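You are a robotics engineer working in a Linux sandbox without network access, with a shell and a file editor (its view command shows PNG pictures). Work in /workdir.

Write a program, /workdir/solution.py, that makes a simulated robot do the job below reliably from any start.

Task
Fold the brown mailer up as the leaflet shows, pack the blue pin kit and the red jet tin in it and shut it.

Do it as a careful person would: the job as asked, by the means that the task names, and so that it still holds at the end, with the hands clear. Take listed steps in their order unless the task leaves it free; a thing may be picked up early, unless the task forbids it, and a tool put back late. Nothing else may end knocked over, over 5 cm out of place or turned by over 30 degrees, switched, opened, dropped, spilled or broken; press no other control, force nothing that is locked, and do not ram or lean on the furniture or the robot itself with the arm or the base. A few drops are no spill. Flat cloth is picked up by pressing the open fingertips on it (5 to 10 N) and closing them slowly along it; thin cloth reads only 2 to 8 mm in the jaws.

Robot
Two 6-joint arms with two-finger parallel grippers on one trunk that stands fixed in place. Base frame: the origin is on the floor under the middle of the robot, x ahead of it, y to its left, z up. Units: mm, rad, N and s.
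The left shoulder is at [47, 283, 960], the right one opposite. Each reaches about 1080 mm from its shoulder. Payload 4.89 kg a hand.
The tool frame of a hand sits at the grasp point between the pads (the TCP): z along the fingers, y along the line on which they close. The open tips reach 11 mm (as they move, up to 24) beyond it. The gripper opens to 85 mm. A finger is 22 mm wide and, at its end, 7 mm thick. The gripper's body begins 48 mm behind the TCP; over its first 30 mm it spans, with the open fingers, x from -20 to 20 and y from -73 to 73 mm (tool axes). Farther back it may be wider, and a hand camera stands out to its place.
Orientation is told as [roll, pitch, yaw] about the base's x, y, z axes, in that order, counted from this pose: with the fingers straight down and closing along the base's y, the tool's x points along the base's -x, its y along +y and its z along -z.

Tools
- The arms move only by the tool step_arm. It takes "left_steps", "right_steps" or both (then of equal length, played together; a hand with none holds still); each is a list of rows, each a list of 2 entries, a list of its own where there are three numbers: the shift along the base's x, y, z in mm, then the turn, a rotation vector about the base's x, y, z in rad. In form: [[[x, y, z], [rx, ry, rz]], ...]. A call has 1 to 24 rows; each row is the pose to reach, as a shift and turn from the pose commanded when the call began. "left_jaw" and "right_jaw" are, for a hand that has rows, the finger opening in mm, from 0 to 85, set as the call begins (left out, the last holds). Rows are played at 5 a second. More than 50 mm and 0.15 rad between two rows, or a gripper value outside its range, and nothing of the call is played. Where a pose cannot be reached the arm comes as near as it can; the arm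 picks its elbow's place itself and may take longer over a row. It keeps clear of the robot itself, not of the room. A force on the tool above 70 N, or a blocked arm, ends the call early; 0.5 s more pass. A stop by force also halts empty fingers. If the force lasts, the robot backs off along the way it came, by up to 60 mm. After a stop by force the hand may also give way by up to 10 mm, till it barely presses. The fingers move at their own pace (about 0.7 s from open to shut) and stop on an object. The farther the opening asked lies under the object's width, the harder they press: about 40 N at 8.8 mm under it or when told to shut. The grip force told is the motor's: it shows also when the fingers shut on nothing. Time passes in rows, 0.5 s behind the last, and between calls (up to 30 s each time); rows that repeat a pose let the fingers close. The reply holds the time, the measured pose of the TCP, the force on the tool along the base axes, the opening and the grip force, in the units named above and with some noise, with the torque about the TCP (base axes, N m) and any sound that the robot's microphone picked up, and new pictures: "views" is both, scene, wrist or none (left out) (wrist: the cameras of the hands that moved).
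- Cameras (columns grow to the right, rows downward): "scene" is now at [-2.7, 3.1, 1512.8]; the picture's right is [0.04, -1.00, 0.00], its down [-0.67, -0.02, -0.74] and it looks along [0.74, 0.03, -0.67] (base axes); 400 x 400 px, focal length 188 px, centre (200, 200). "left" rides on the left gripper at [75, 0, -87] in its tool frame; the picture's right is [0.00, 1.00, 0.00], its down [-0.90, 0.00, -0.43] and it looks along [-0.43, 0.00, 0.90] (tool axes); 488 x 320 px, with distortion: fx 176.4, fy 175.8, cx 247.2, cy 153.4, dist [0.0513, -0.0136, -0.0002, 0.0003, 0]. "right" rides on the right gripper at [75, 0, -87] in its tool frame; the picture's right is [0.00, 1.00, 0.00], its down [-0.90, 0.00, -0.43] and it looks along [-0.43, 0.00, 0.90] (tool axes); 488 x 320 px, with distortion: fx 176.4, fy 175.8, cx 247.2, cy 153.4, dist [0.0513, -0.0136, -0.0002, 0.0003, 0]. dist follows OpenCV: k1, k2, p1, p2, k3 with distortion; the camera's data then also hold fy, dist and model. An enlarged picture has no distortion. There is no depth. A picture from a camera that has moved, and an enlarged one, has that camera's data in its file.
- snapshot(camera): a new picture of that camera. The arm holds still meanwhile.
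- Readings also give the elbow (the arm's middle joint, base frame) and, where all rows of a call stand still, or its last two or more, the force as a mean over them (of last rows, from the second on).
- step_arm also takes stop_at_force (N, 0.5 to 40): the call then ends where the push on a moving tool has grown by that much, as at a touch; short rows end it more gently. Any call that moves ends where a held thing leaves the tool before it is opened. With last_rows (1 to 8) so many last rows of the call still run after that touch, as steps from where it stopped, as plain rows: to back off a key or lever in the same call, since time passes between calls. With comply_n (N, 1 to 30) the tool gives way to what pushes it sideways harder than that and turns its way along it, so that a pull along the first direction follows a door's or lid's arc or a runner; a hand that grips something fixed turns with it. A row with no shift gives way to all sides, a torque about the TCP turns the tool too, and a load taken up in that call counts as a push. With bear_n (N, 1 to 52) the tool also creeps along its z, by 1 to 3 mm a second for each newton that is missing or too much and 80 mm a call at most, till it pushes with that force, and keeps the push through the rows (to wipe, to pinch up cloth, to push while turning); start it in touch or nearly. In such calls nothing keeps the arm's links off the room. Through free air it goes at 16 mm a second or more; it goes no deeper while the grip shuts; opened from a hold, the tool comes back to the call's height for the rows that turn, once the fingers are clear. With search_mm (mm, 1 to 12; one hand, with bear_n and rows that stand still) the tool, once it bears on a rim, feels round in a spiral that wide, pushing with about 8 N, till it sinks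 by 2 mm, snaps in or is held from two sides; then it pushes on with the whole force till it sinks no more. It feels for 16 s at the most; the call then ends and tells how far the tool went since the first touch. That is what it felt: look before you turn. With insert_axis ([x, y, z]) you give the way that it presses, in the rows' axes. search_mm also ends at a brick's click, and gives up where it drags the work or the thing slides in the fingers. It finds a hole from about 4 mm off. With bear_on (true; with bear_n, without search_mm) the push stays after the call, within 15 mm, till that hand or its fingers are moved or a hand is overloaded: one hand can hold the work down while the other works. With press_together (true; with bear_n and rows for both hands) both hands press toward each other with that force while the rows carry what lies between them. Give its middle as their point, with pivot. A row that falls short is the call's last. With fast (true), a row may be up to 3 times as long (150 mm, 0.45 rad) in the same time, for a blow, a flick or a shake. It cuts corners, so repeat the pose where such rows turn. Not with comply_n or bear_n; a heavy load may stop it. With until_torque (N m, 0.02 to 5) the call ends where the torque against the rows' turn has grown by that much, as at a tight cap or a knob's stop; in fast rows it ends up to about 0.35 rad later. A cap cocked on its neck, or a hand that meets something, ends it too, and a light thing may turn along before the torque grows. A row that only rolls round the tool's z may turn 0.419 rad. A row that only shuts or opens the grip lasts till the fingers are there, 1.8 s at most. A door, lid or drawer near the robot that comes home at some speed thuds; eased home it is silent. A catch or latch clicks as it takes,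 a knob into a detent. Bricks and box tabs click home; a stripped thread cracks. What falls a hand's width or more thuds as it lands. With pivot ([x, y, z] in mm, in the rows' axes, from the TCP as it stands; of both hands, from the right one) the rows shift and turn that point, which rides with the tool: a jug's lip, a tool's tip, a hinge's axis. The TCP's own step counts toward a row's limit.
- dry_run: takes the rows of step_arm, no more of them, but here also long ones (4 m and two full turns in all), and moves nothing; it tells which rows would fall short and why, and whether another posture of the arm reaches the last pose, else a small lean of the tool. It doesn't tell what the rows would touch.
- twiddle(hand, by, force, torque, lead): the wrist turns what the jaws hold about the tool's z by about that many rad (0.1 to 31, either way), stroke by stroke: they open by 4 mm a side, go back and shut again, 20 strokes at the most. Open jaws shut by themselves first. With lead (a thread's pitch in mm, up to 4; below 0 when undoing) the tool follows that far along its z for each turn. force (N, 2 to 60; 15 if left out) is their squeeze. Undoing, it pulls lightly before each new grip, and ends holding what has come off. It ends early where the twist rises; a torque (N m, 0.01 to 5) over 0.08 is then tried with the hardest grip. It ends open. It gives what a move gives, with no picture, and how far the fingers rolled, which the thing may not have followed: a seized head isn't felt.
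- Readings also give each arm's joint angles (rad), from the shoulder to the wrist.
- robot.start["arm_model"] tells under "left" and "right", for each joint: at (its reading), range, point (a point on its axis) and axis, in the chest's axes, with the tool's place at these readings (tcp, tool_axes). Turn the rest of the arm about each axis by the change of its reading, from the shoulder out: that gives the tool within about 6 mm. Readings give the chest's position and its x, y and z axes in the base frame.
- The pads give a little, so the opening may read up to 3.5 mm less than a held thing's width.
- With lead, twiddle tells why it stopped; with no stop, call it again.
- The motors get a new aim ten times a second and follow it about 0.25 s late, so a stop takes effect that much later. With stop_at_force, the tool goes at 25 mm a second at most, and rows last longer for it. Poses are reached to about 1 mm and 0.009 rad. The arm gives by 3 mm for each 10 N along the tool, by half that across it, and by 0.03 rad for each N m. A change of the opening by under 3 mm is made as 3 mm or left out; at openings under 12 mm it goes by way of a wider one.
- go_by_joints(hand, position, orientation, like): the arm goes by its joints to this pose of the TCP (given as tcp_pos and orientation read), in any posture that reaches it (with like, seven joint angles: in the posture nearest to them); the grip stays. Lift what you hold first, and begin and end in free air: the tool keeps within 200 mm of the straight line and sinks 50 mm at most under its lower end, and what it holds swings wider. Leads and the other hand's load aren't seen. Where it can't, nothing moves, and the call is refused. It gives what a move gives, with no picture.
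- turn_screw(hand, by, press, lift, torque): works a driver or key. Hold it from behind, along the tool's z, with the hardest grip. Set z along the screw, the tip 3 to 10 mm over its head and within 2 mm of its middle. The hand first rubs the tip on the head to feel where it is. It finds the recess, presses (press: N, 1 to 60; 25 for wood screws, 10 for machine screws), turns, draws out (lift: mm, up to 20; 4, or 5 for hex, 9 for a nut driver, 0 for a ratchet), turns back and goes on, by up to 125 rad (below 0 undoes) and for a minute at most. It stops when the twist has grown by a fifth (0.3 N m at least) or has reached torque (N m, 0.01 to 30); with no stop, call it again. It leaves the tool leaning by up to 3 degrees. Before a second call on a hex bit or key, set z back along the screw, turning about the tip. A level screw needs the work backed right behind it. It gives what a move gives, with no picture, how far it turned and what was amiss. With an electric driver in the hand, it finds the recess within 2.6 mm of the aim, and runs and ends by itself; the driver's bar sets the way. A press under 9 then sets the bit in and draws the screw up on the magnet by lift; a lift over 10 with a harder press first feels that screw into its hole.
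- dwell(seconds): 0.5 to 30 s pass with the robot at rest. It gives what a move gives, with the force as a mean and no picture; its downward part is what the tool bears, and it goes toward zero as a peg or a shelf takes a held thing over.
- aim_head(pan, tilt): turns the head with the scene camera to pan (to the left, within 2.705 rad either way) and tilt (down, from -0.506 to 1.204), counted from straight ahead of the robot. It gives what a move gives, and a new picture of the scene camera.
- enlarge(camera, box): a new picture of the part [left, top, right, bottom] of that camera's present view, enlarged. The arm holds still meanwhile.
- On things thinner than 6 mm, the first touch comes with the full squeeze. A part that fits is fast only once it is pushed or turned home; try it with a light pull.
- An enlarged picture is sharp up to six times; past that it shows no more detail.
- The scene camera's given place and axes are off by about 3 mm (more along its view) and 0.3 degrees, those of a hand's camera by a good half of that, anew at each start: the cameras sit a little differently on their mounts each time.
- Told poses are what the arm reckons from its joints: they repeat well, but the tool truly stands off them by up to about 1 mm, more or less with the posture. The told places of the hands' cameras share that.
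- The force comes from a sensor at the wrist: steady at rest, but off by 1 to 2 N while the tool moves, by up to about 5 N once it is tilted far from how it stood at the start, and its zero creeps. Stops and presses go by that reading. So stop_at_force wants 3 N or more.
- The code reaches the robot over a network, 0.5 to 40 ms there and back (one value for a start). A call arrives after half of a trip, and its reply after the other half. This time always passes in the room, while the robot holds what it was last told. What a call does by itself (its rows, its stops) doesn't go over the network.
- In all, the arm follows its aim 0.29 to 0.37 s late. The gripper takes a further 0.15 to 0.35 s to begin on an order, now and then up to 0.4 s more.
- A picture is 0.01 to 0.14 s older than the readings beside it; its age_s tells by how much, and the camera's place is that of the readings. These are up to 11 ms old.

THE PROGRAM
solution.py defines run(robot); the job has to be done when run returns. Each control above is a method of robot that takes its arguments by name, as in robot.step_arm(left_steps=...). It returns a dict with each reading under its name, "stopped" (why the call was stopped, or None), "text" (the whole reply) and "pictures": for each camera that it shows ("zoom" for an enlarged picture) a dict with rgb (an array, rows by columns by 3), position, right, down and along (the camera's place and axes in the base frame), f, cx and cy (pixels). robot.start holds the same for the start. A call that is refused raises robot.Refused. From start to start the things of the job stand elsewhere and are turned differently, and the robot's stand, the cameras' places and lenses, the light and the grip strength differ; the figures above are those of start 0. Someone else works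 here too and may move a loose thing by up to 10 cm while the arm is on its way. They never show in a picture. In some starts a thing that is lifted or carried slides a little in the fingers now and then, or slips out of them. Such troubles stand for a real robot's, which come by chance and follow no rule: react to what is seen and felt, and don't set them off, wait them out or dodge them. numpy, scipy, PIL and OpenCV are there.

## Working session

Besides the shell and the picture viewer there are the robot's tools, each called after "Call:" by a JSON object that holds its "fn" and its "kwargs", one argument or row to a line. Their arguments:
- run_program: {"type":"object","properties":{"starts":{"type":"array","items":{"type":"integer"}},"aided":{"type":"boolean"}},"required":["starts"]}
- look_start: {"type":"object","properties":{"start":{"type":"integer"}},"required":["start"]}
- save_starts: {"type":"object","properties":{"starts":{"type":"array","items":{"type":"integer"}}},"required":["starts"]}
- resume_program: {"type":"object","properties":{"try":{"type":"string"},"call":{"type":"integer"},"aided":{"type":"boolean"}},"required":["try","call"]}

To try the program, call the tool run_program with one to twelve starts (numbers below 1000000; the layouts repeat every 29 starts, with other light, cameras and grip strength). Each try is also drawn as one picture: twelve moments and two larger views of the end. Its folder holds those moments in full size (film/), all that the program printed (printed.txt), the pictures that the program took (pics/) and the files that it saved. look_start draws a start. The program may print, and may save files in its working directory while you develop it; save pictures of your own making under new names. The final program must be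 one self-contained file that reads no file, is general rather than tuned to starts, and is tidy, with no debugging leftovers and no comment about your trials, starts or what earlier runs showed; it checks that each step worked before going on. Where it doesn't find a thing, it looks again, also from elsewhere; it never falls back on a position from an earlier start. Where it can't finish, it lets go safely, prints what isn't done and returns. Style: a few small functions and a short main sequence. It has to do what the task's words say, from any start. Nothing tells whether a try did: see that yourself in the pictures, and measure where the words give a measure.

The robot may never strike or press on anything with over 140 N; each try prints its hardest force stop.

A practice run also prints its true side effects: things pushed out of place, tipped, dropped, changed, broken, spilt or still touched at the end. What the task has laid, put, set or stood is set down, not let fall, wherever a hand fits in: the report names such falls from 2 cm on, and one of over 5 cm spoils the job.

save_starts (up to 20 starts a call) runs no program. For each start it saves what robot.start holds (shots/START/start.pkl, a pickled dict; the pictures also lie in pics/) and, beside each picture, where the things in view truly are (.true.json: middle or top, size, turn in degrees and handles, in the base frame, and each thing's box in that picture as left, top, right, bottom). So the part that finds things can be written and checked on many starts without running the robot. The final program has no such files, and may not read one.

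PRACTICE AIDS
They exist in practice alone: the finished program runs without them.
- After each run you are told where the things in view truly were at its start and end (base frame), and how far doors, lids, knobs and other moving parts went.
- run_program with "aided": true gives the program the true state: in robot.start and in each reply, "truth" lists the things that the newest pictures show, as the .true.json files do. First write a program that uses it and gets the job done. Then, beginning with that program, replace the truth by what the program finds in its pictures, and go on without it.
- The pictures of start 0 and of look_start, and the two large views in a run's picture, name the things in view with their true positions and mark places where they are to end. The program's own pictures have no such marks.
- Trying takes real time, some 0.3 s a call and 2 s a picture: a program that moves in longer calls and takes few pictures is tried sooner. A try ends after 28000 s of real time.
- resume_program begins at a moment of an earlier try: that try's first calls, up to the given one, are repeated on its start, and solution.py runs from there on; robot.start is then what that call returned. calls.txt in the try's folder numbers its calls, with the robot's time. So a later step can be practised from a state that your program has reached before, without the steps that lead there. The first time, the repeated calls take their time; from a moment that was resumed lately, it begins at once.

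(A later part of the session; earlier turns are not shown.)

```bash
cd /workdir/dev && ls && cat mk.sh && cat devtail.py && cat d1.py
```

```text
d1.py
devtail.py
e1.py
e10.py
e2.py
e3.py
e4.py
e5.py
e6.py
e7.py
e8.py
e9.py
geo.py
layouts.pkl
lib.py
mk.sh
mock.py
mock2.py
model.py
mont.py
p0.py
p1.py
p2.py
p3.py
p4.py
p9.py
rect.py
show.sh
st.py
top.py
tr.py
v1.py
v2.py
v3.py
v4.py
v5.py
v6.py
#!/bin/bash
# mk.sh [extra dev files]: development build;  mk.sh final: clean build
cd /workdir/dev
if [ "$1" = final ]; then cat p[0-9].py > ../solution.py; else cat p[0-9].py devtail.py "$@" > ../solution.py; fi


# ---- development harness
import sys, re, pickle, time
LOG = open('log.txt', 'w')
def log(*a): print(' '.join(map(str, a)).replace(', ', ','), file=LOG, flush=True)
def r1(v): return [round(float(x), 1) for x in v]
def short(k): return k[:2] if isinstance(k, str) else 'lr'[k[1] > 0] + ''.join(w[0] for w in k[0].split())
TRUE = {'front wall': 'front', 'back wall': 'back', 'lid': 'lid', 'tuck flap': 'flap', **{f'{HAND[s]} {a}': (b, s) for s in HAND for a, b in (('front ear', 'front ear'), ('back ear', 'back ear'), ('lid wing', 'wing'), ('outer wall', 'outer'), ('wall top', 'top'), ('inner wall', 'inner'))}}
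class Spy:
    def __init__(s, robot): s.r = robot; s.start = robot.start; s.Refused = robot.Refused; s.n = 0; s.truth = {}; s.job = None; s.pics = []; s.t0 = time.time(); s.where = {}
    def __getattr__(s, name):
        def call(**k):
            r = getattr(s.r, name)(**k); s.n += 1; f = sys._getframe(1); tags = []
            while f:
                n = f.f_code.co_name
                if n not in ('play', 'move', 'ensure', '<lambda>', '<listcomp>', 'run', 'call', '<module>', 'spy_look', 'real_run') and f.f_globals is globals(): tags.append(f'{n}:{f.f_lineno}')
                f = f.f_back
            for t in r.get('truth') or []:
                nm = t['name'].replace('brown mailer ', ''); s.truth[nm] = t
                if nm in ('brown mailer', 'blue pin kit', 'red jet tin'):
                    if nm in s.where and np.linalg.norm(np.subtract(t['centre'], s.where[nm])) > 8: log('   MOVED', nm, s.where[nm], t['centre'], t['yaw'], t['tilt'])
                    s.where[nm] = t['centre']
            if name in ('step_arm', 'dwell'):
                M = rot(Z, s.job.model['yaw']) if s.job else np.eye(3); o = origin(s.job.model) if s.job else 0; out = []
                for sd in (-1, 1):
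                    h = HAND[sd]; R = Rotation.from_euler('xyz', r[h + '_orientation']).as_matrix() @ DOWN; w = r[h + '_width']
                    tip = M.T @ (r[h + '_tcp_pos'] + R[:, 2] * (np.sqrt(57.5 ** 2 - (w / 2 - 5.6) ** 2) - 33) - o); F = M.T @ r[h + '_wrist_force']
                    out.append((f'{h[0]}{r1(tip)}w{w:.0f}' if h + '_steps' in k else '') + (f'{h[0].upper()}{[int(round(x)) for x in F]}' if np.linalg.norm(F) > 4.5 else ''))
                extra = [l for l in r['text'].split('\n') if not l.startswith(('left_', 'right_', 'chest', 'head', 't:', 'pictures', 'stops so far'))]
                extra = [re.sub(r'(left|right) joints allow[^]]*\]|the force on the tool changed.*|; the commanded pose.*', '', l) for l in extra]
                log(s.n, '%.0f' % r['t'], '<'.join(tags[:2]), *out, *extra)
            else: s.pics.append(s.n)
            return r
        return call
def true_model(T):
    m = {TRUE[k]: t['now'] for k, t in T.items() if k in TRUE and 'now' in t}
    t = T.get('brown mailer')
    return t and {**m, 'x': t['centre'][0], 'y': t['centre'][1], 'yaw': t['yaw'], 'tilt': t['tilt']}
real_look, real_run, real_init, real_find = look, run, Job.__init__, find_item
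def look(job, folds=()):
    spy = job.robot; before = dict(job.model); t0 = time.process_time()
    try: real_look(job, folds)
    finally:
        m, T = job.model, true_model(spy.truth)
        pickle.dump(dict(before=before, after=dict(m), folds=list(folds), truth=dict(spy.truth), pics=spy.pics[-3:]), open(f'look{spy.n:03d}.pkl', 'wb'))
        log(spy.n, 'LOOK', r1([m['x'] - m['edge'], m['y'], wrap(m['yaw'] + 90)]), 'm%s cpu%.0f' % (m.get('matched'), time.process_time() - t0), 'err' if T else '', r1([m['x'] - T['x'], m['y'] - T['y'], wrap(m['yaw'] - T['yaw'])]) if T else '',
            *[f"{short(k)}={m[k]:.0f}" + (f"/{T[k]:.0f}" if T and k in T else '') for k in PANELS if k in m])
def find_item(view, model, item):
    p = real_find(view, model, item); t = SPY.truth.get({'pin kit': 'blue pin kit', 'jet tin': 'red jet tin'}[item.name])
    if p or view.camera != 'scene': log('   find', item.name, view.camera, p and r1([p[k] for k in PLACE]), p and t and r1([p['x'] - t['centre'][0], p['y'] - t['centre'][1], wrap(p['yaw'] - t['yaw'], 180) * (item is KIT)]))
    return p
def init(job, robot): real_init(job, robot); robot.job = job
Job.__init__ = init
def print(*a): log('PRINT', *a); sys.stdout.write(' '.join(map(str, a)) + '\n')
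def run(robot):
    global SPY
    SPY = Spy(robot)
    try: (globals().get('dev_run') or real_run)(SPY)
    finally: log('END', 'real %.0f s' % (time.time() - SPY.t0), SPY.job.model.get('edge'))
def dev_run(robot):
    job = Job(robot); square_up(job)
```

```bash
cd /workdir/dev && cat p0.py p1.py
```

```text
"""Fold the brown mailer, pack the pin kit and the jet tin into it, and shut it.

Lengths are in mm and angles in degrees. The mailer's own frame has its origin on the table under
the middle of the base panel, u to the right, v toward the lid and z up. A side s is 1 (right) or -1.
Card springs back, so every fold is bent well past its angle and held there for a while.
"""
from collections import namedtuple
from itertools import product

import cv2
import numpy as np
from scipy.ndimage import map_coordinates
from scipy.spatial.transform import Rotation

U, V, Z = np.eye(3)
DOWN = np.diag([-1.0, 1.0, -1.0])
HAND = {1: 'right', -1: 'left'}
TABLE = 740.0
PLACE = ('x', 'y', 'yaw')

# The blank, as panel: (parent, hinge, outline). A hinge (a, 0) is the line u = a, and (0, b) is v = b.
PANELS = {name: (parent, hinge, [(s * u, v) for s in HAND for u, v in half]) for name, parent, hinge, half in (
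    ('base', None, None, [(98.2, -56.5), (98.2, 56.5)]),
    ('front', 'base', (0, -56.5), [(95, -56.5), (95, -118.3)]),
    ('back', 'base', (0, 56.5), [(95, 56.5), (95, 119.5)]),
    ('lid', 'back', (0, 119.5), [(87, 119.5), (87, 229)]),
    ('flap', 'lid', (0, 229), [(82, 229), (82, 268), (77, 280.5), (64, 285.5)]))}
EAR = [(95, 58.5), (143, 59), (146.5, 63), (146.5, 100.5), (122, 115), (95, 116.5)]
PANELS.update({(name, s): (parent, (s * hinge, 0), [(s * u, v) for u, v in outline])
               for s in HAND for name, parent, hinge, outline in (
    ('front ear', 'front', 95, [(u, -v) for u, v in EAR]),
    ('back ear', 'back', 95, EAR),
    ('wing', 'lid', 87, [(87, 122), (107, 128.5), (127, 146.5), (141, 168), (141, 203), (87, 222.5)]),
    ('outer', 'base', 98.2, [(98.2, -58), (161.4, -58), (161.4, 58), (98.2, 58)]),
    ('top', ('outer', s), 161.4, [(161.4, -55), (168, -54), (168, 54), (161.4, 55)]),
    ('inner', ('top', s), 168, [(168, -53.5), (228, -50.5), (228, 50.5), (168, 53.5)]))})

Item = namedtuple('Item', 'name length width colour')
KIT = Item('pin kit', 85, 50, lambda view: (view.yellow < -0.42) & (view.red < 0.15))
TIN = Item('jet tin', 52, 52, lambda view: (view.red > 0.6) & (view.yellow < 0.3 * view.red - 0.17))

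# How far each camera's shift (mm) and tilt may be off what the robot tells.
MOUNT_ERROR = {(camera, i): size * (2.5 if i < 3 else 0.25)
               for camera, size in (('scene', 1), ('left', 0.5), ('right', 0.5)) for i in range(6)}

# Points on the outside of the shut fingers, from their tip, in the tool's axes.
FINGERS = np.array([(a * x, b * y, -d) for a in HAND for b in HAND for d in range(0, 90, 2) for x, y in (
    (np.interp(d, [36, 40], [11, 19.5]), np.interp(d, [37, 44.5], [7.3, 20])),
    (8, np.interp(d, [16, 18, 37, 51, 88], [7.3, 14, 16, 31, 61])))])


class Fumble(Exception):
    """A move didn't go as planned; the step can be tried again."""


class Stuck(Exception):
    """The job can't be finished."""


def rot(axis, angle):
    return cv2.Rodrigues(np.asarray(axis, float) / np.linalg.norm(axis) * np.radians(angle))[0]


def ramp(x, xs, ys):
    return float(np.interp(x, xs, ys))


def wrap(angle, period=360):
    return (angle + period / 2) % period - period / 2


def origin(frame):
    return np.array([frame['x'], frame['y'], TABLE])


# ---------------------------------------------------------------------------------------- pictures
# A model is a dict of the mailer's place and fold angles, the x of the table's front edge,
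# and the corrections to the cameras' mounts.

def corners(model):
    """The corners of both faces of each panel, in the base frame."""
    place = {None: (rot(Z, model['yaw']), origin(model) + 1.5 * Z)}
    found = []
    for name, (parent, hinge, outline) in PANELS.items():
        R, t = place[parent]
        if model.get(name):
            h = np.array([*hinge, 0.0])
            fold = rot((h[1], -h[0], 0), model[name])
            R, t = R @ fold, R @ (h - fold @ h) + t
        place[name] = R, t
        found.append(np.array([(u, v, z) for z in (-1.5, 1.5) for u, v in outline]) @ R.T + t)
    return found


class View:
    """An undistorted picture, with its colours told as log ratios relative to the table's green."""

    def __init__(self, camera, picture, model):
        self.camera, self.f, rgb = camera, picture['f'], picture['rgb']
        self.centre = np.array([picture['cx'], picture['cy']]) - 0.5
        self.position = np.array(picture['position'], float)
        self.axes = np.column_stack([picture[k] for k in ('right', 'down', 'along')])
        if 'dist' in picture:
            old, new = (np.array([[self.f, 0, self.centre[0]], [0, f, self.centre[1]], [0, 0, 1]])
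                        for f in (picture['fy'], self.f))
            rgb = cv2.undistort(rgb, old, np.array(picture['dist'], float), None, new)
        level = np.log(cv2.GaussianBlur(rgb.astype('f4'), (0, 0), 0.7) + 4)
        red, yellow = level[..., 0] - level[..., 1], level[..., 1] - level[..., 2]
        x, y, _ = np.moveaxis(self.ground(model, np.dstack(np.indices(red.shape)[::-1])), 2, 0)
        floor = x < model.get('edge', 0)
        near = (abs(x - 850) < 450) & (abs(y) < 750) & ~floor
        green = near & (red < -0.05) & (yellow > 0.08)
        red0, yellow0, level0 = (np.median(a[green if green.any() else ...]) for a in (red, yellow, level[..., 1]))
        self.red, self.yellow, self.bright = red - red0, yellow - yellow0, level[..., 1] - level0
        self.table = near & (self.red < 0.16) & (abs(self.yellow) < 0.16)
        self.card = ((self.red > 0.24) & (self.yellow > np.maximum(0, 0.4 * self.red - 0.2))
                     & (self.bright > -1.2) & ~floor)
        self.evidence = self.card.astype('f4') - self.table

    def mount(self, model):
        error = np.array([model.get((self.camera, i), 0.0) for i in range(6)])
        return self.position + self.axes @ error[:3], self.axes @ cv2.Rodrigues(np.radians(error[3:]))[0]

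    def project(self, model, points):
        position, axes = self.mount(model)
        q = (points - position) @ axes
        return self.f * q[..., :2] / np.maximum(q[..., 2:], 10) + self.centre

    def ground(self, model, pixels, height=0.0):
        """Where the rays through these pixels come down to this height over the table."""
        position, axes = self.mount(model)
        rays = (pixels - self.centre) / self.f @ axes[:, :2].T + axes[:, 2]
        return position + rays * (TABLE + height - position[2]) / np.minimum(rays[..., 2:], -1e-6)

    def silhouette(self, model, panels):
        """The mailer's mask, and the panels' contours as pairs of corner numbers."""
        mask, edges, first = np.zeros(self.red.shape, 'u1'), [], 0
        for points in panels:
            pixels = self.project(model, points)
            hull = cv2.convexHull(pixels.astype('f4'), returnPoints=False).ravel()
            cv2.fillConvexPoly(mask, np.round(pixels[hull] * 8).astype('i4'), 1, shift=3)
            edges += zip(first + hull, first + np.roll(hull, -1))
            first += len(points)
        return mask, np.array(edges)


def sample(image, pixels, order=0):
    return map_coordinates(image, [pixels[..., 1], pixels[..., 0]], order=order)


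def pixels_of(mask):
    return np.argwhere(mask)[:, ::-1]


def table_edge(view, model):
    """The x at which the green of the table begins."""
    x, y = np.meshgrid(np.arange(400.0, 1000), np.arange(-350.0, 350, 8))
    green = sample(view.table.astype('f4'), view.project(model, np.dstack([x, y, 0 * x + TABLE])), 1) > 0.5
    return float(np.percentile(np.where(green.any(1), x[0, green.argmax(1)], 1000), 25))


def overlap(views, model):
    """How many pixels of the model's silhouette lie on card, less those on bare table."""
    panels = corners(model)
    return sum(float(view.evidence[view.silhouette(model, panels)[0] > 0].sum()) for view in views)


def search(views, model, shift, turn):
    """The place within this shift and turn at which most of the mailer falls on card."""
    points = np.vstack([p.mean(0) + 0.85 * (p[:len(p) // 2] - p.mean(0))
                        for p in corners({**model, 'x': 0, 'y': 0, 'yaw': 0})])
    for shift, step, turn, angle in ((shift, 14, turn, 6), (15, 3, 6, 1.5)):
        grid = np.array([(model['x'] + x, model['y'] + y, 0)
                         for x, y in product(np.arange(-shift, shift + 1, step), repeat=2)])
        options = []
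        for yaw in model['yaw'] + np.arange(-turn, turn + 1, angle):
            placed = grid[:, None] + points @ rot(Z, yaw).T
            score = sum(sample(view.evidence, view.project(model, placed)).mean(1) for view in views)
            options.append((score.max(), *grid[score.argmax(), :2], yaw))
        model = {**model, **dict(zip(PLACE, max(options)[1:]))}
    return model


def contour_errors(view, model, span):
    """Points on the model's contour (two corners and a share between them), their normals, and
    how many pixels along these, within span mm, the picture passes from card to table."""
    panels = corners(model)
    mask, edges = view.silhouette(model, panels)
    pixels = view.project(model, np.vstack(panels))
    along = pixels[edges[:, 1]] - pixels[edges[:, 0]]
    length = np.linalg.norm(along, axis=1)
    count = np.minimum(length // 4, 100).astype(int)
    which = np.repeat(np.arange(len(edges)), count)
    share = np.concatenate([(np.arange(n) + 0.5) / n for n in count])[:, None]
    normal = along[which, ::-1] * (1, -1) / length[which, None]
    at = pixels[edges[which, 0]] + share * along[which]
    reach = int(3 + span * view.f / np.linalg.norm(origin(model) - view.position))
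    steps = np.arange(-reach - 4, reach + 5)
    card, table = (sample(m, at[:, None] + steps[:, None] * normal[:, None]) for m in (view.card, view.table))
    border = (card[:, :-8] & card[:, 2:-6] & table[:, 6:-2] & table[:, 8:]) * (reach + 1 - abs(steps[4:-4]))
    error = steps[4:-4][border.argmax(1)].astype(float)
    for _ in range(2):
        window = at[:, None] + (error[:, None] + np.arange(-2.75, 3, 0.5))[..., None] * normal[:, None]
        error += 6 * np.clip((sample(view.red, window, 1) - 0.15) / 0.22, 0, 1).mean(1) - 3
    keep = (sample(mask, at + 3 * normal) == 0) & border.any(1)
    return edges[which[keep]], share[keep], normal[keep], error[keep]


def refine(views, model, free):
    """Fit the model's contours to the pictures; free maps each value to fit to its uncertainty."""
    start, model, sigma = model, dict(model), np.array(list(free.values()), float)
    for span in (12, 10, 7, 5, 3, 2, 1.5, 1.5):
        trials = [model] + [{**model, k: model.get(k, 0) + 0.05} for k in free]
        points = [np.vstack(corners(trial)) for trial in trials]
        A, b = [np.diag(1 / sigma)], [np.array([start.get(k, 0) - model.get(k, 0) for k in free]) / sigma]
        model['matched'] = 0
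        for view in views:
            ends, share, normal, error = contour_errors(view, model, span)
            pixels = np.array([view.project(trial, p) for trial, p in zip(trials, points)])
            moved = (pixels[1:] - pixels[0]) / 0.05
            slope = (((1 - share) * moved[:, ends[:, 0]] + share * moved[:, ends[:, 1]]) * normal).sum(2).T
            weight = 0.7 / (1 + (error / (0.6 * span)) ** 2)
            A.append(slope * weight[:, None])
            b.append(error * weight)
            model['matched'] += int((abs(error) < 1.2).sum())
        change = np.linalg.lstsq(np.vstack(A), np.concatenate(b), rcond=None)[0]
        model.update({k: model.get(k, 0) + d for k, d in zip(free, change)})
    return model


def measure(views, model, folds):
    """Fit place and angles. The given folds may stand at any angle, the others near their last."""
    bent = [name for name in PANELS if name in model]
    free = {'x': 20, 'y': 20, 'yaw': 10, **dict.fromkeys(bent, 6),
            **{k: size / (4 if bent else 1) for k, size in MOUNT_ERROR.items()}}
    fitted = refine(views, model, free)
    if not folds:
        return fitted
    for name in list(folds) * 2:
        angles = [fitted[name], *range(-60 if name == 'lid' else 0, 121, 10)]
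        fitted[name] = max(angles, key=lambda a: overlap(views, {**fitted, name: a}) - 1.5 * abs(a - fitted[name]))
    return refine(views, {**fitted, **{k: model[k] for k in MOUNT_ERROR}}, free)


def find_item(view, model, item):
    """The place of a blob of the item's colour and size that lies on the table, or None."""
    coloured = item.colour(view)
    other = (~view.table & ~view.card & (view.bright > -0.7)) | coloured
    blobs = cv2.connectedComponents(cv2.morphologyEx(other.astype('u1'), cv2.MORPH_OPEN, np.ones((3, 3))))[1]
    options = []
    for label in np.unique(blobs[coloured & (blobs > 0)]):
        blob = (blobs == label).astype('u1')
        around = cv2.dilate(blob, np.ones((15, 15))) > blob
        (x, y), (a, b), yaw = cv2.minAreaRect(view.ground(model, pixels_of(blob), 9)[:, :2].astype('f4'))
        misfit = max(abs(max(a, b) - item.length - 10), abs(min(a, b) - item.width - 10))
        if misfit < 20 and abs(view.evidence[around]).mean() > 0.5:
            options.append((misfit, x, y, yaw if a > b else yaw + 90))
    return dict(zip(PLACE, min(options)[1:])) if options else None
```

```bash
cd /workdir/dev && cat p2.py p3.py
```

```text
# ------------------------------------------------------------------------------------------ moving
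# A pose is the TCP's position and the tool's axes in the base frame.

def tool(lean_u=0, lean_v=0, camera=(0, -1)):
    """Axes of a tool that points down, its body leaning toward u and v, its camera to one side."""
    x = np.array([*camera, 0.0])
    upright = np.column_stack([x, np.cross(-Z, x), -Z])
    return rot((-lean_v, lean_u, 0), np.hypot(lean_u, lean_v)) @ upright if lean_u or lean_v else upright


def pose(frame, tip, R, opening=0):
    """The pose that puts the middle of the fingertips at this point of a frame."""
    M = rot(Z, frame['yaw'])
    beyond = np.sqrt(57.5 ** 2 - (opening / 2 - 5.6) ** 2) - 33
    return origin(frame) + M @ (np.asarray(tip, float) - beyond * R[:, 2]), M @ R


def low(R, opening=0):
    """How far the fingertips' lowest corner lies under their middle."""
    return 11 * abs(R[2, 0]) + (7 + opening / 2) * abs(R[2, 1])


def within_reach(s, frame, tip, R):
    """R, leant toward the shoulder as far as it takes to reach this point of the frame."""
    away = rot(Z, -frame['yaw']) @ (origin(frame) - (47, -283 * s, 0)) + tip
    return rot(np.cross(Z, away), -ramp(np.hypot(*away[:2]), [835, 1005], [0, 35])) @ R


def between(a, b, share):
    turn = Rotation.from_matrix(b[1] @ a[1].T).as_rotvec()
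    return a[0] + share * (b[0] - a[0]), cv2.Rodrigues(share * turn)[0] @ a[1]


class Job:
    """The robot, the poses last asked of its hands, and the model of the mailer."""

    def __init__(self, robot):
        self.robot, self.reply = robot, robot.start
        self.asked = {s: self.measured(s) for s in HAND}
        self.model = {'x': 740, 'y': 0, 'yaw': -90, **dict.fromkeys(MOUNT_ERROR, 0.0)}
        self.head, self.views = None, []

    def read(self, s, name):
        return self.reply[f'{HAND[s]}_{name}']

    def measured(self, s):
        turn = Rotation.from_euler('xyz', self.read(s, 'orientation')).as_matrix()
        return np.array(self.read(s, 'tcp_pos'), float), turn @ DOWN

    def at(self, tip, R, opening=0):
        return pose(self.model, tip, R, opening)

    def raised(self, s, height):
        return self.asked[s][0] + height * Z, self.asked[s][1]

    def behind(self, hinge, flat, up, length, angle, radius, R):
        """The pose in which the shut fingers, touching a panel from behind, hold it at this angle."""
        c, s = np.cos(np.radians(angle)), np.sin(np.radians(angle))
        along, normal = c * flat + s * up, c * up - s * flat
        outside = FINGERS @ R.T
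        touching = outside[radius + outside @ along < length]
        return self.at(hinge + radius * along - normal * ((touching @ normal).max() + 1.5), R)

    def play(self, rows, jaws, **options):
        """One call of the arms through these poses; tells why it stopped, if it did."""
        for s, poses in rows.items():
            p0, R0 = self.asked[s]
            options[HAND[s] + '_steps'] = [[(p - p0).tolist(), Rotation.from_matrix(R @ R0.T).as_rotvec().tolist()]
                                           for p, R in poses]
            if s in jaws:
                options[HAND[s] + '_jaw'] = float(jaws[s])
        self.reply = self.robot.step_arm(**options)
        for s, poses in rows.items():
            self.asked[s] = self.measured(s) if self.reply['stopped'] else poses[-1]
        return self.reply['stopped']

    def move(self, paths, jaws=None, step=30, turn=0.14, hold=0, **options):
        """Take the hands through their lists of poses together, by rows of this size at most."""
        rows = {s: [self.asked[s]] for s in paths}
        for i in range(max(map(len, paths.values()))):
            legs = {s: (rows[s][-1], path[min(i, len(path) - 1)]) for s, path in paths.items()}
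            count = 1 + int(max(max(np.linalg.norm(b[0] - a[0]) / step,
                                    Rotation.from_matrix(b[1] @ a[1].T).magnitude() / turn) for a, b in legs.values()))
            for s, (a, b) in legs.items():
                rows[s] += [between(a, b, (k + 1) / count) for k in range(count)]
        rows = {s: poses[1:] + poses[-1:] * hold for s, poses in rows.items()}
        for first in range(0, max(map(len, rows.values())), 24):
            stopped = self.play({s: poses[first:first + 24] for s, poses in rows.items()}, jaws or {}, **options)
            if stopped or max(np.linalg.norm(self.read(s, 'wrist_force')) for s in HAND) > 50:
                raise Fumble(stopped or 'a hand presses too hard')

    def feel(self, s, target, force=4):
        """Go straight toward the target pose till the hand touches; tells whether it did."""
        start = self.asked[s]
        way = target[0] - start[0]
        count = int(np.clip(np.linalg.norm(way) / 2, 1, 24))
        if not self.play({s: [between(start, target, (k + 1) / count) for k in range(count)]}, {}, stop_at_force=force):
            return False
        self.asked[s] = between(start, target, (self.asked[s][0] - start[0]) @ way / (way @ way))
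        return True

    def descend(self, s, target):
        """Go to a pose close to the work, expecting to touch nothing."""
        if self.feel(s, target, 8):
            raise Fumble('something is in the way of the fingers')

    def set_jaw(self, s, opening, hold=2):
        self.move({s: [self.asked[s]]}, {s: opening}, hold=hold)
        return self.read(s, 'width')

    def let_go(self, s, opening, away):
        """Open the fingers and take them away. The robot may halt as the held thing leaves them."""
        for path in ([self.asked[s]] * 3, [away]):
            for attempt in range(3):
                try:
                    self.move({s: path}, {s: opening}, step=25)
                    break
                except Fumble:
                    if attempt == 2 or 'left the tool' not in str(self.reply['stopped']):
                        raise

    def wait(self, seconds):
        self.reply = self.robot.dwell(seconds=seconds)

    def hand_view(self, s):
        return View(HAND[s], self.robot.snapshot(camera=HAND[s])['pictures'][HAND[s]], self.model)

    def head_view(self, centre, radius):
        """An enlarged picture from the head of what lies within this radius of a point."""
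        half = int(np.clip(self.head.f * radius / np.linalg.norm(centre - self.head.position), 34, 190))
        column, row = np.clip(self.head.project(self.model, centre), half, 400 - half).astype(int).tolist()
        reply = self.robot.enlarge(camera='scene', box=[column - half, row - half, column + half, row + half])
        return View('scene', reply['pictures']['zoom'], self.model)


# ----------------------------------------------------------------------------------------- looking

def stand_back(job, height=200):
    """Hold the shut hands up on either side of the mailer, their cameras looking at it."""
    frame = {'x': min(job.model['x'], 800), 'y': job.model['y'], 'yaw': -90}
    job.move({s: [pose(frame, (215 * s, 20, height), tool(30 * s, 0, (s, 0)))] for s in HAND},
             dict.fromkeys(HAND, 0), step=45, hold=1)


def withdraw(job):
    """After a fumble: let go, and back both hands out along their fingers."""
    for s in HAND:
        width, (p, R) = job.read(s, 'width'), job.asked[s]
        job.let_go(s, min(width + 16, 85) if width > 1.5 else 0, (p - 70 * R[:, 2] + 15 * Z, R))


def survey(job, pan=0.0, tilt=0.8):
    """Search the whole table for the mailer with the head camera."""
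    picture = job.robot.aim_head(pan=pan, tilt=tilt)['pictures']['scene']
    job.head = View('scene', picture, job.model)
    job.model.setdefault('edge', table_edge(job.head, job.model))
    job.model = search([job.head], {**job.model, 'x': job.model['edge'] + 170, 'y': 0}, 280, 180)


def look(job, folds=()):
    """Measure the mailer with all three cameras; if it isn't found, look again from elsewhere."""
    for height, pan in ((200, 0), (280, 0.15), (240, -0.15)):
        if pan:
            survey(job, pan)
        stand_back(job, height)
        job.views = [job.head_view(np.vstack(corners(job.model)).mean(0), 330), *map(job.hand_view, HAND)]
        fits = [measure(job.views, guess, folds) for guess in (job.model, search(job.views, job.model, 126, 36))]
        best = max(fits, key=lambda fit: fit['matched'])
        if best['matched'] > 80:
            job.model = best
            return
    raise Stuck("I can't find the mailer")


def locate(job, item):
    """The place of an item on the table, from the head camera or else from the hands'."""
    for y, radius in ((300, 380), (-300, 380), (0, 380), (0, 750)):
        place = find_item(job.head_view(np.array([job.model['edge'] + 200, y, TABLE]), radius), job.model, item)
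        if place:
            return place
    for s in HAND:
        job.move({s: [pose({**job.model, 'yaw': -90}, (330 * s, 80, 260), tool())]}, {s: 85}, step=45, hold=1)
        place = find_item(job.hand_view(s), job.model, item)
        if place:
            return place
    raise Stuck(f"I can't find the {item.name}")


# --------------------------------------------------------------------------------- moving the items

def side_of(place):
    return 1 if place['y'] < 0 else -1


def over_item(s, item, place, height, opening):
    """The pose with the jaws across an item at this place, their lowest corner at this height."""
    yaw = wrap(place['yaw'] - 30 * s, 180) + 30 * s
    if item.length == item.width:
        yaw = np.degrees(np.arctan2(place['y'] + 283 * s, place['x'] - 47))
    frame = {**place, 'yaw': yaw}
    R = within_reach(s, frame, 0 * Z, DOWN)
    return pose(frame, (height + low(R, item.width)) * Z, R, opening)


def holds(job, s, item):
    return abs(job.read(s, 'width') - item.width) < 5


def pick(job, item, place):
    """Grip an item, after checking its place from close by. Tells the hand and the place."""
    s, wide = side_of(place), item.width + 30
    for _ in range(4):
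        job.move({s: [over_item(s, item, place, 90, item.width)]}, {s: wide}, step=45, hold=1)
        seen = find_item(job.hand_view(s), job.model, item)
        if not seen:
            raise Fumble(f'the {item.name} is not where it was')
        steady, place = np.linalg.norm(origin(seen) - origin(place)) < 15, seen
        if steady:
            break
    job.move({s: [over_item(s, item, place, 25, item.width)]}, step=20)
    job.descend(s, over_item(s, item, place, 3, item.width))
    job.set_jaw(s, item.width - 7, hold=4)
    if not holds(job, s, item):
        raise Fumble(f'the fingers missed the {item.name}')
    return s, place


def set_down(job, s, item, target):
    """Lower a held item toward the target pose till it stands, and let it go."""
    job.feel(s, target, 3)
    job.move({s: [job.raised(s, 1)]})
    job.let_go(s, item.width + 8, job.raised(s, 85))


# ------------------------------------------------------------------------- bringing the blank round

def route(model):
    """Places that take the blank clear of the leaflet, turn its lid away from the robot,
    and leave its front wall hanging over the table's edge."""
    turn = wrap(model['yaw'] + 90)
    places = [{'x': model['edge'] + ramp(abs(t), [0, 30, 80], [80, 100, 175]), 'y': 0, 'yaw': t - 90}
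              for t in np.linspace(turn, 0, 2 + int(abs(turn) / 6))]
    return [{k: model[k] for k in PLACE}, {**places[0], 'y': model['y']}] + places


def squared(model):
    return abs(model['x'] - model['edge'] - 80) < 6 and abs(model['y']) < 60 and abs(wrap(model['yaw'] + 90)) < 3


def in_the_way(model, item, x, y):
    """Whether an item here would be swept by the blank or lie where the hands fold it."""
    radius = np.hypot(item.length, item.width) / 2 if item is KIT else item.width / 2
    hulls = [cv2.convexHull(np.vstack(corners(place))[:, :2].astype('f4')) for place in route(model)]
    swept = max(cv2.pointPolygonTest(hull, (float(x), float(y)), True) for hull in hulls) > -radius - 15
    return swept or any(abs(y) < wide + radius and x < model['edge'] + deep + radius
                        for wide, deep in ((365, 110), (255, 350)))


def clear_away(job, item, place):
    """Carry an item that is in the way to the nearest free spot on its side of the table."""
    model = job.model
    s, place = pick(job, item, place)
    spots = sorted(product(model['edge'] + np.arange(100, 280, 25), -s * np.arange(250, 500, 25)),
                   key=lambda p: np.hypot(p[0] - place['x'], p[1] - place['y']))
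    x, y = next((p for p in spots if not any(in_the_way(model, item, p[0] + dx, p[1] + 12 * s) for dx in (-12, 12))),
                (model['edge'] + 200, -490 * s))
    spot = {**place, 'x': x, 'y': y}
    job.move({s: [over_item(s, item, p, 13, item.width) for p in (place, spot)]}, step=20)
    set_down(job, s, item, over_item(s, item, spot, 0, item.width))


def slide_blank(job):
    """Take the blank along its route between two fingers in opposite corners of its outline."""
    places, turn = route(job.model), wrap(job.model['yaw'] + 90)
    if abs(turn) > 95:
        places = [p for p in places if abs(wrap(p['yaw'] + 90)) > 82]
    slant = (1 if turn > 0 else -1) * (1 if abs(turn) > 95 else -1)
    right = -1 if abs(turn) > 95 else 1
    middle = rot(Z, places[len(places) // 2]['yaw'])
    camera = {s: min(((1, 0), (-1, 0), (0, 1), (0, -1)), key=lambda c: (1, 0.7 * s) @ middle[:2, :2] @ c) for s in HAND}

    def finger(s, place, gap, height):
        out = right * s * np.array([U, slant * V])
        corner = (146.5, 58) @ out
        R = within_reach(s, place, corner, tool(camera=camera[s]))
        outside = FINGERS @ R.T
        lowest = outside[outside[:, 2] < outside[:, 2].min() + 2.6]
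        return pose(place, corner + (gap - (lowest @ out.T).min(0)) @ out + (height - lowest[:, 2].min()) * Z, R)

    job.move({s: [finger(s, places[0], 9, z) for z in (60, 12)] for s in HAND}, step=40)
    height = {}
    for s in HAND:
        job.feel(s, finger(s, places[0], 9, -3))
        height[s] = job.asked[s][0][2] - finger(s, places[0], 9, 0)[0][2] + 0.7
        if height[s] > 2.8:
            raise Fumble('a finger came down on the blank')
    job.move({s: [finger(s, places[0], 9, height[s])] + [finger(s, p, 1.5, height[s]) for p in places]
              for s in HAND}, step=10, turn=0.07, hold=1)
    job.model.update(places[-1])
    job.move({s: [finger(s, places[-1], 7, z) for z in (height[s] + 1, 60)] for s in HAND})
```

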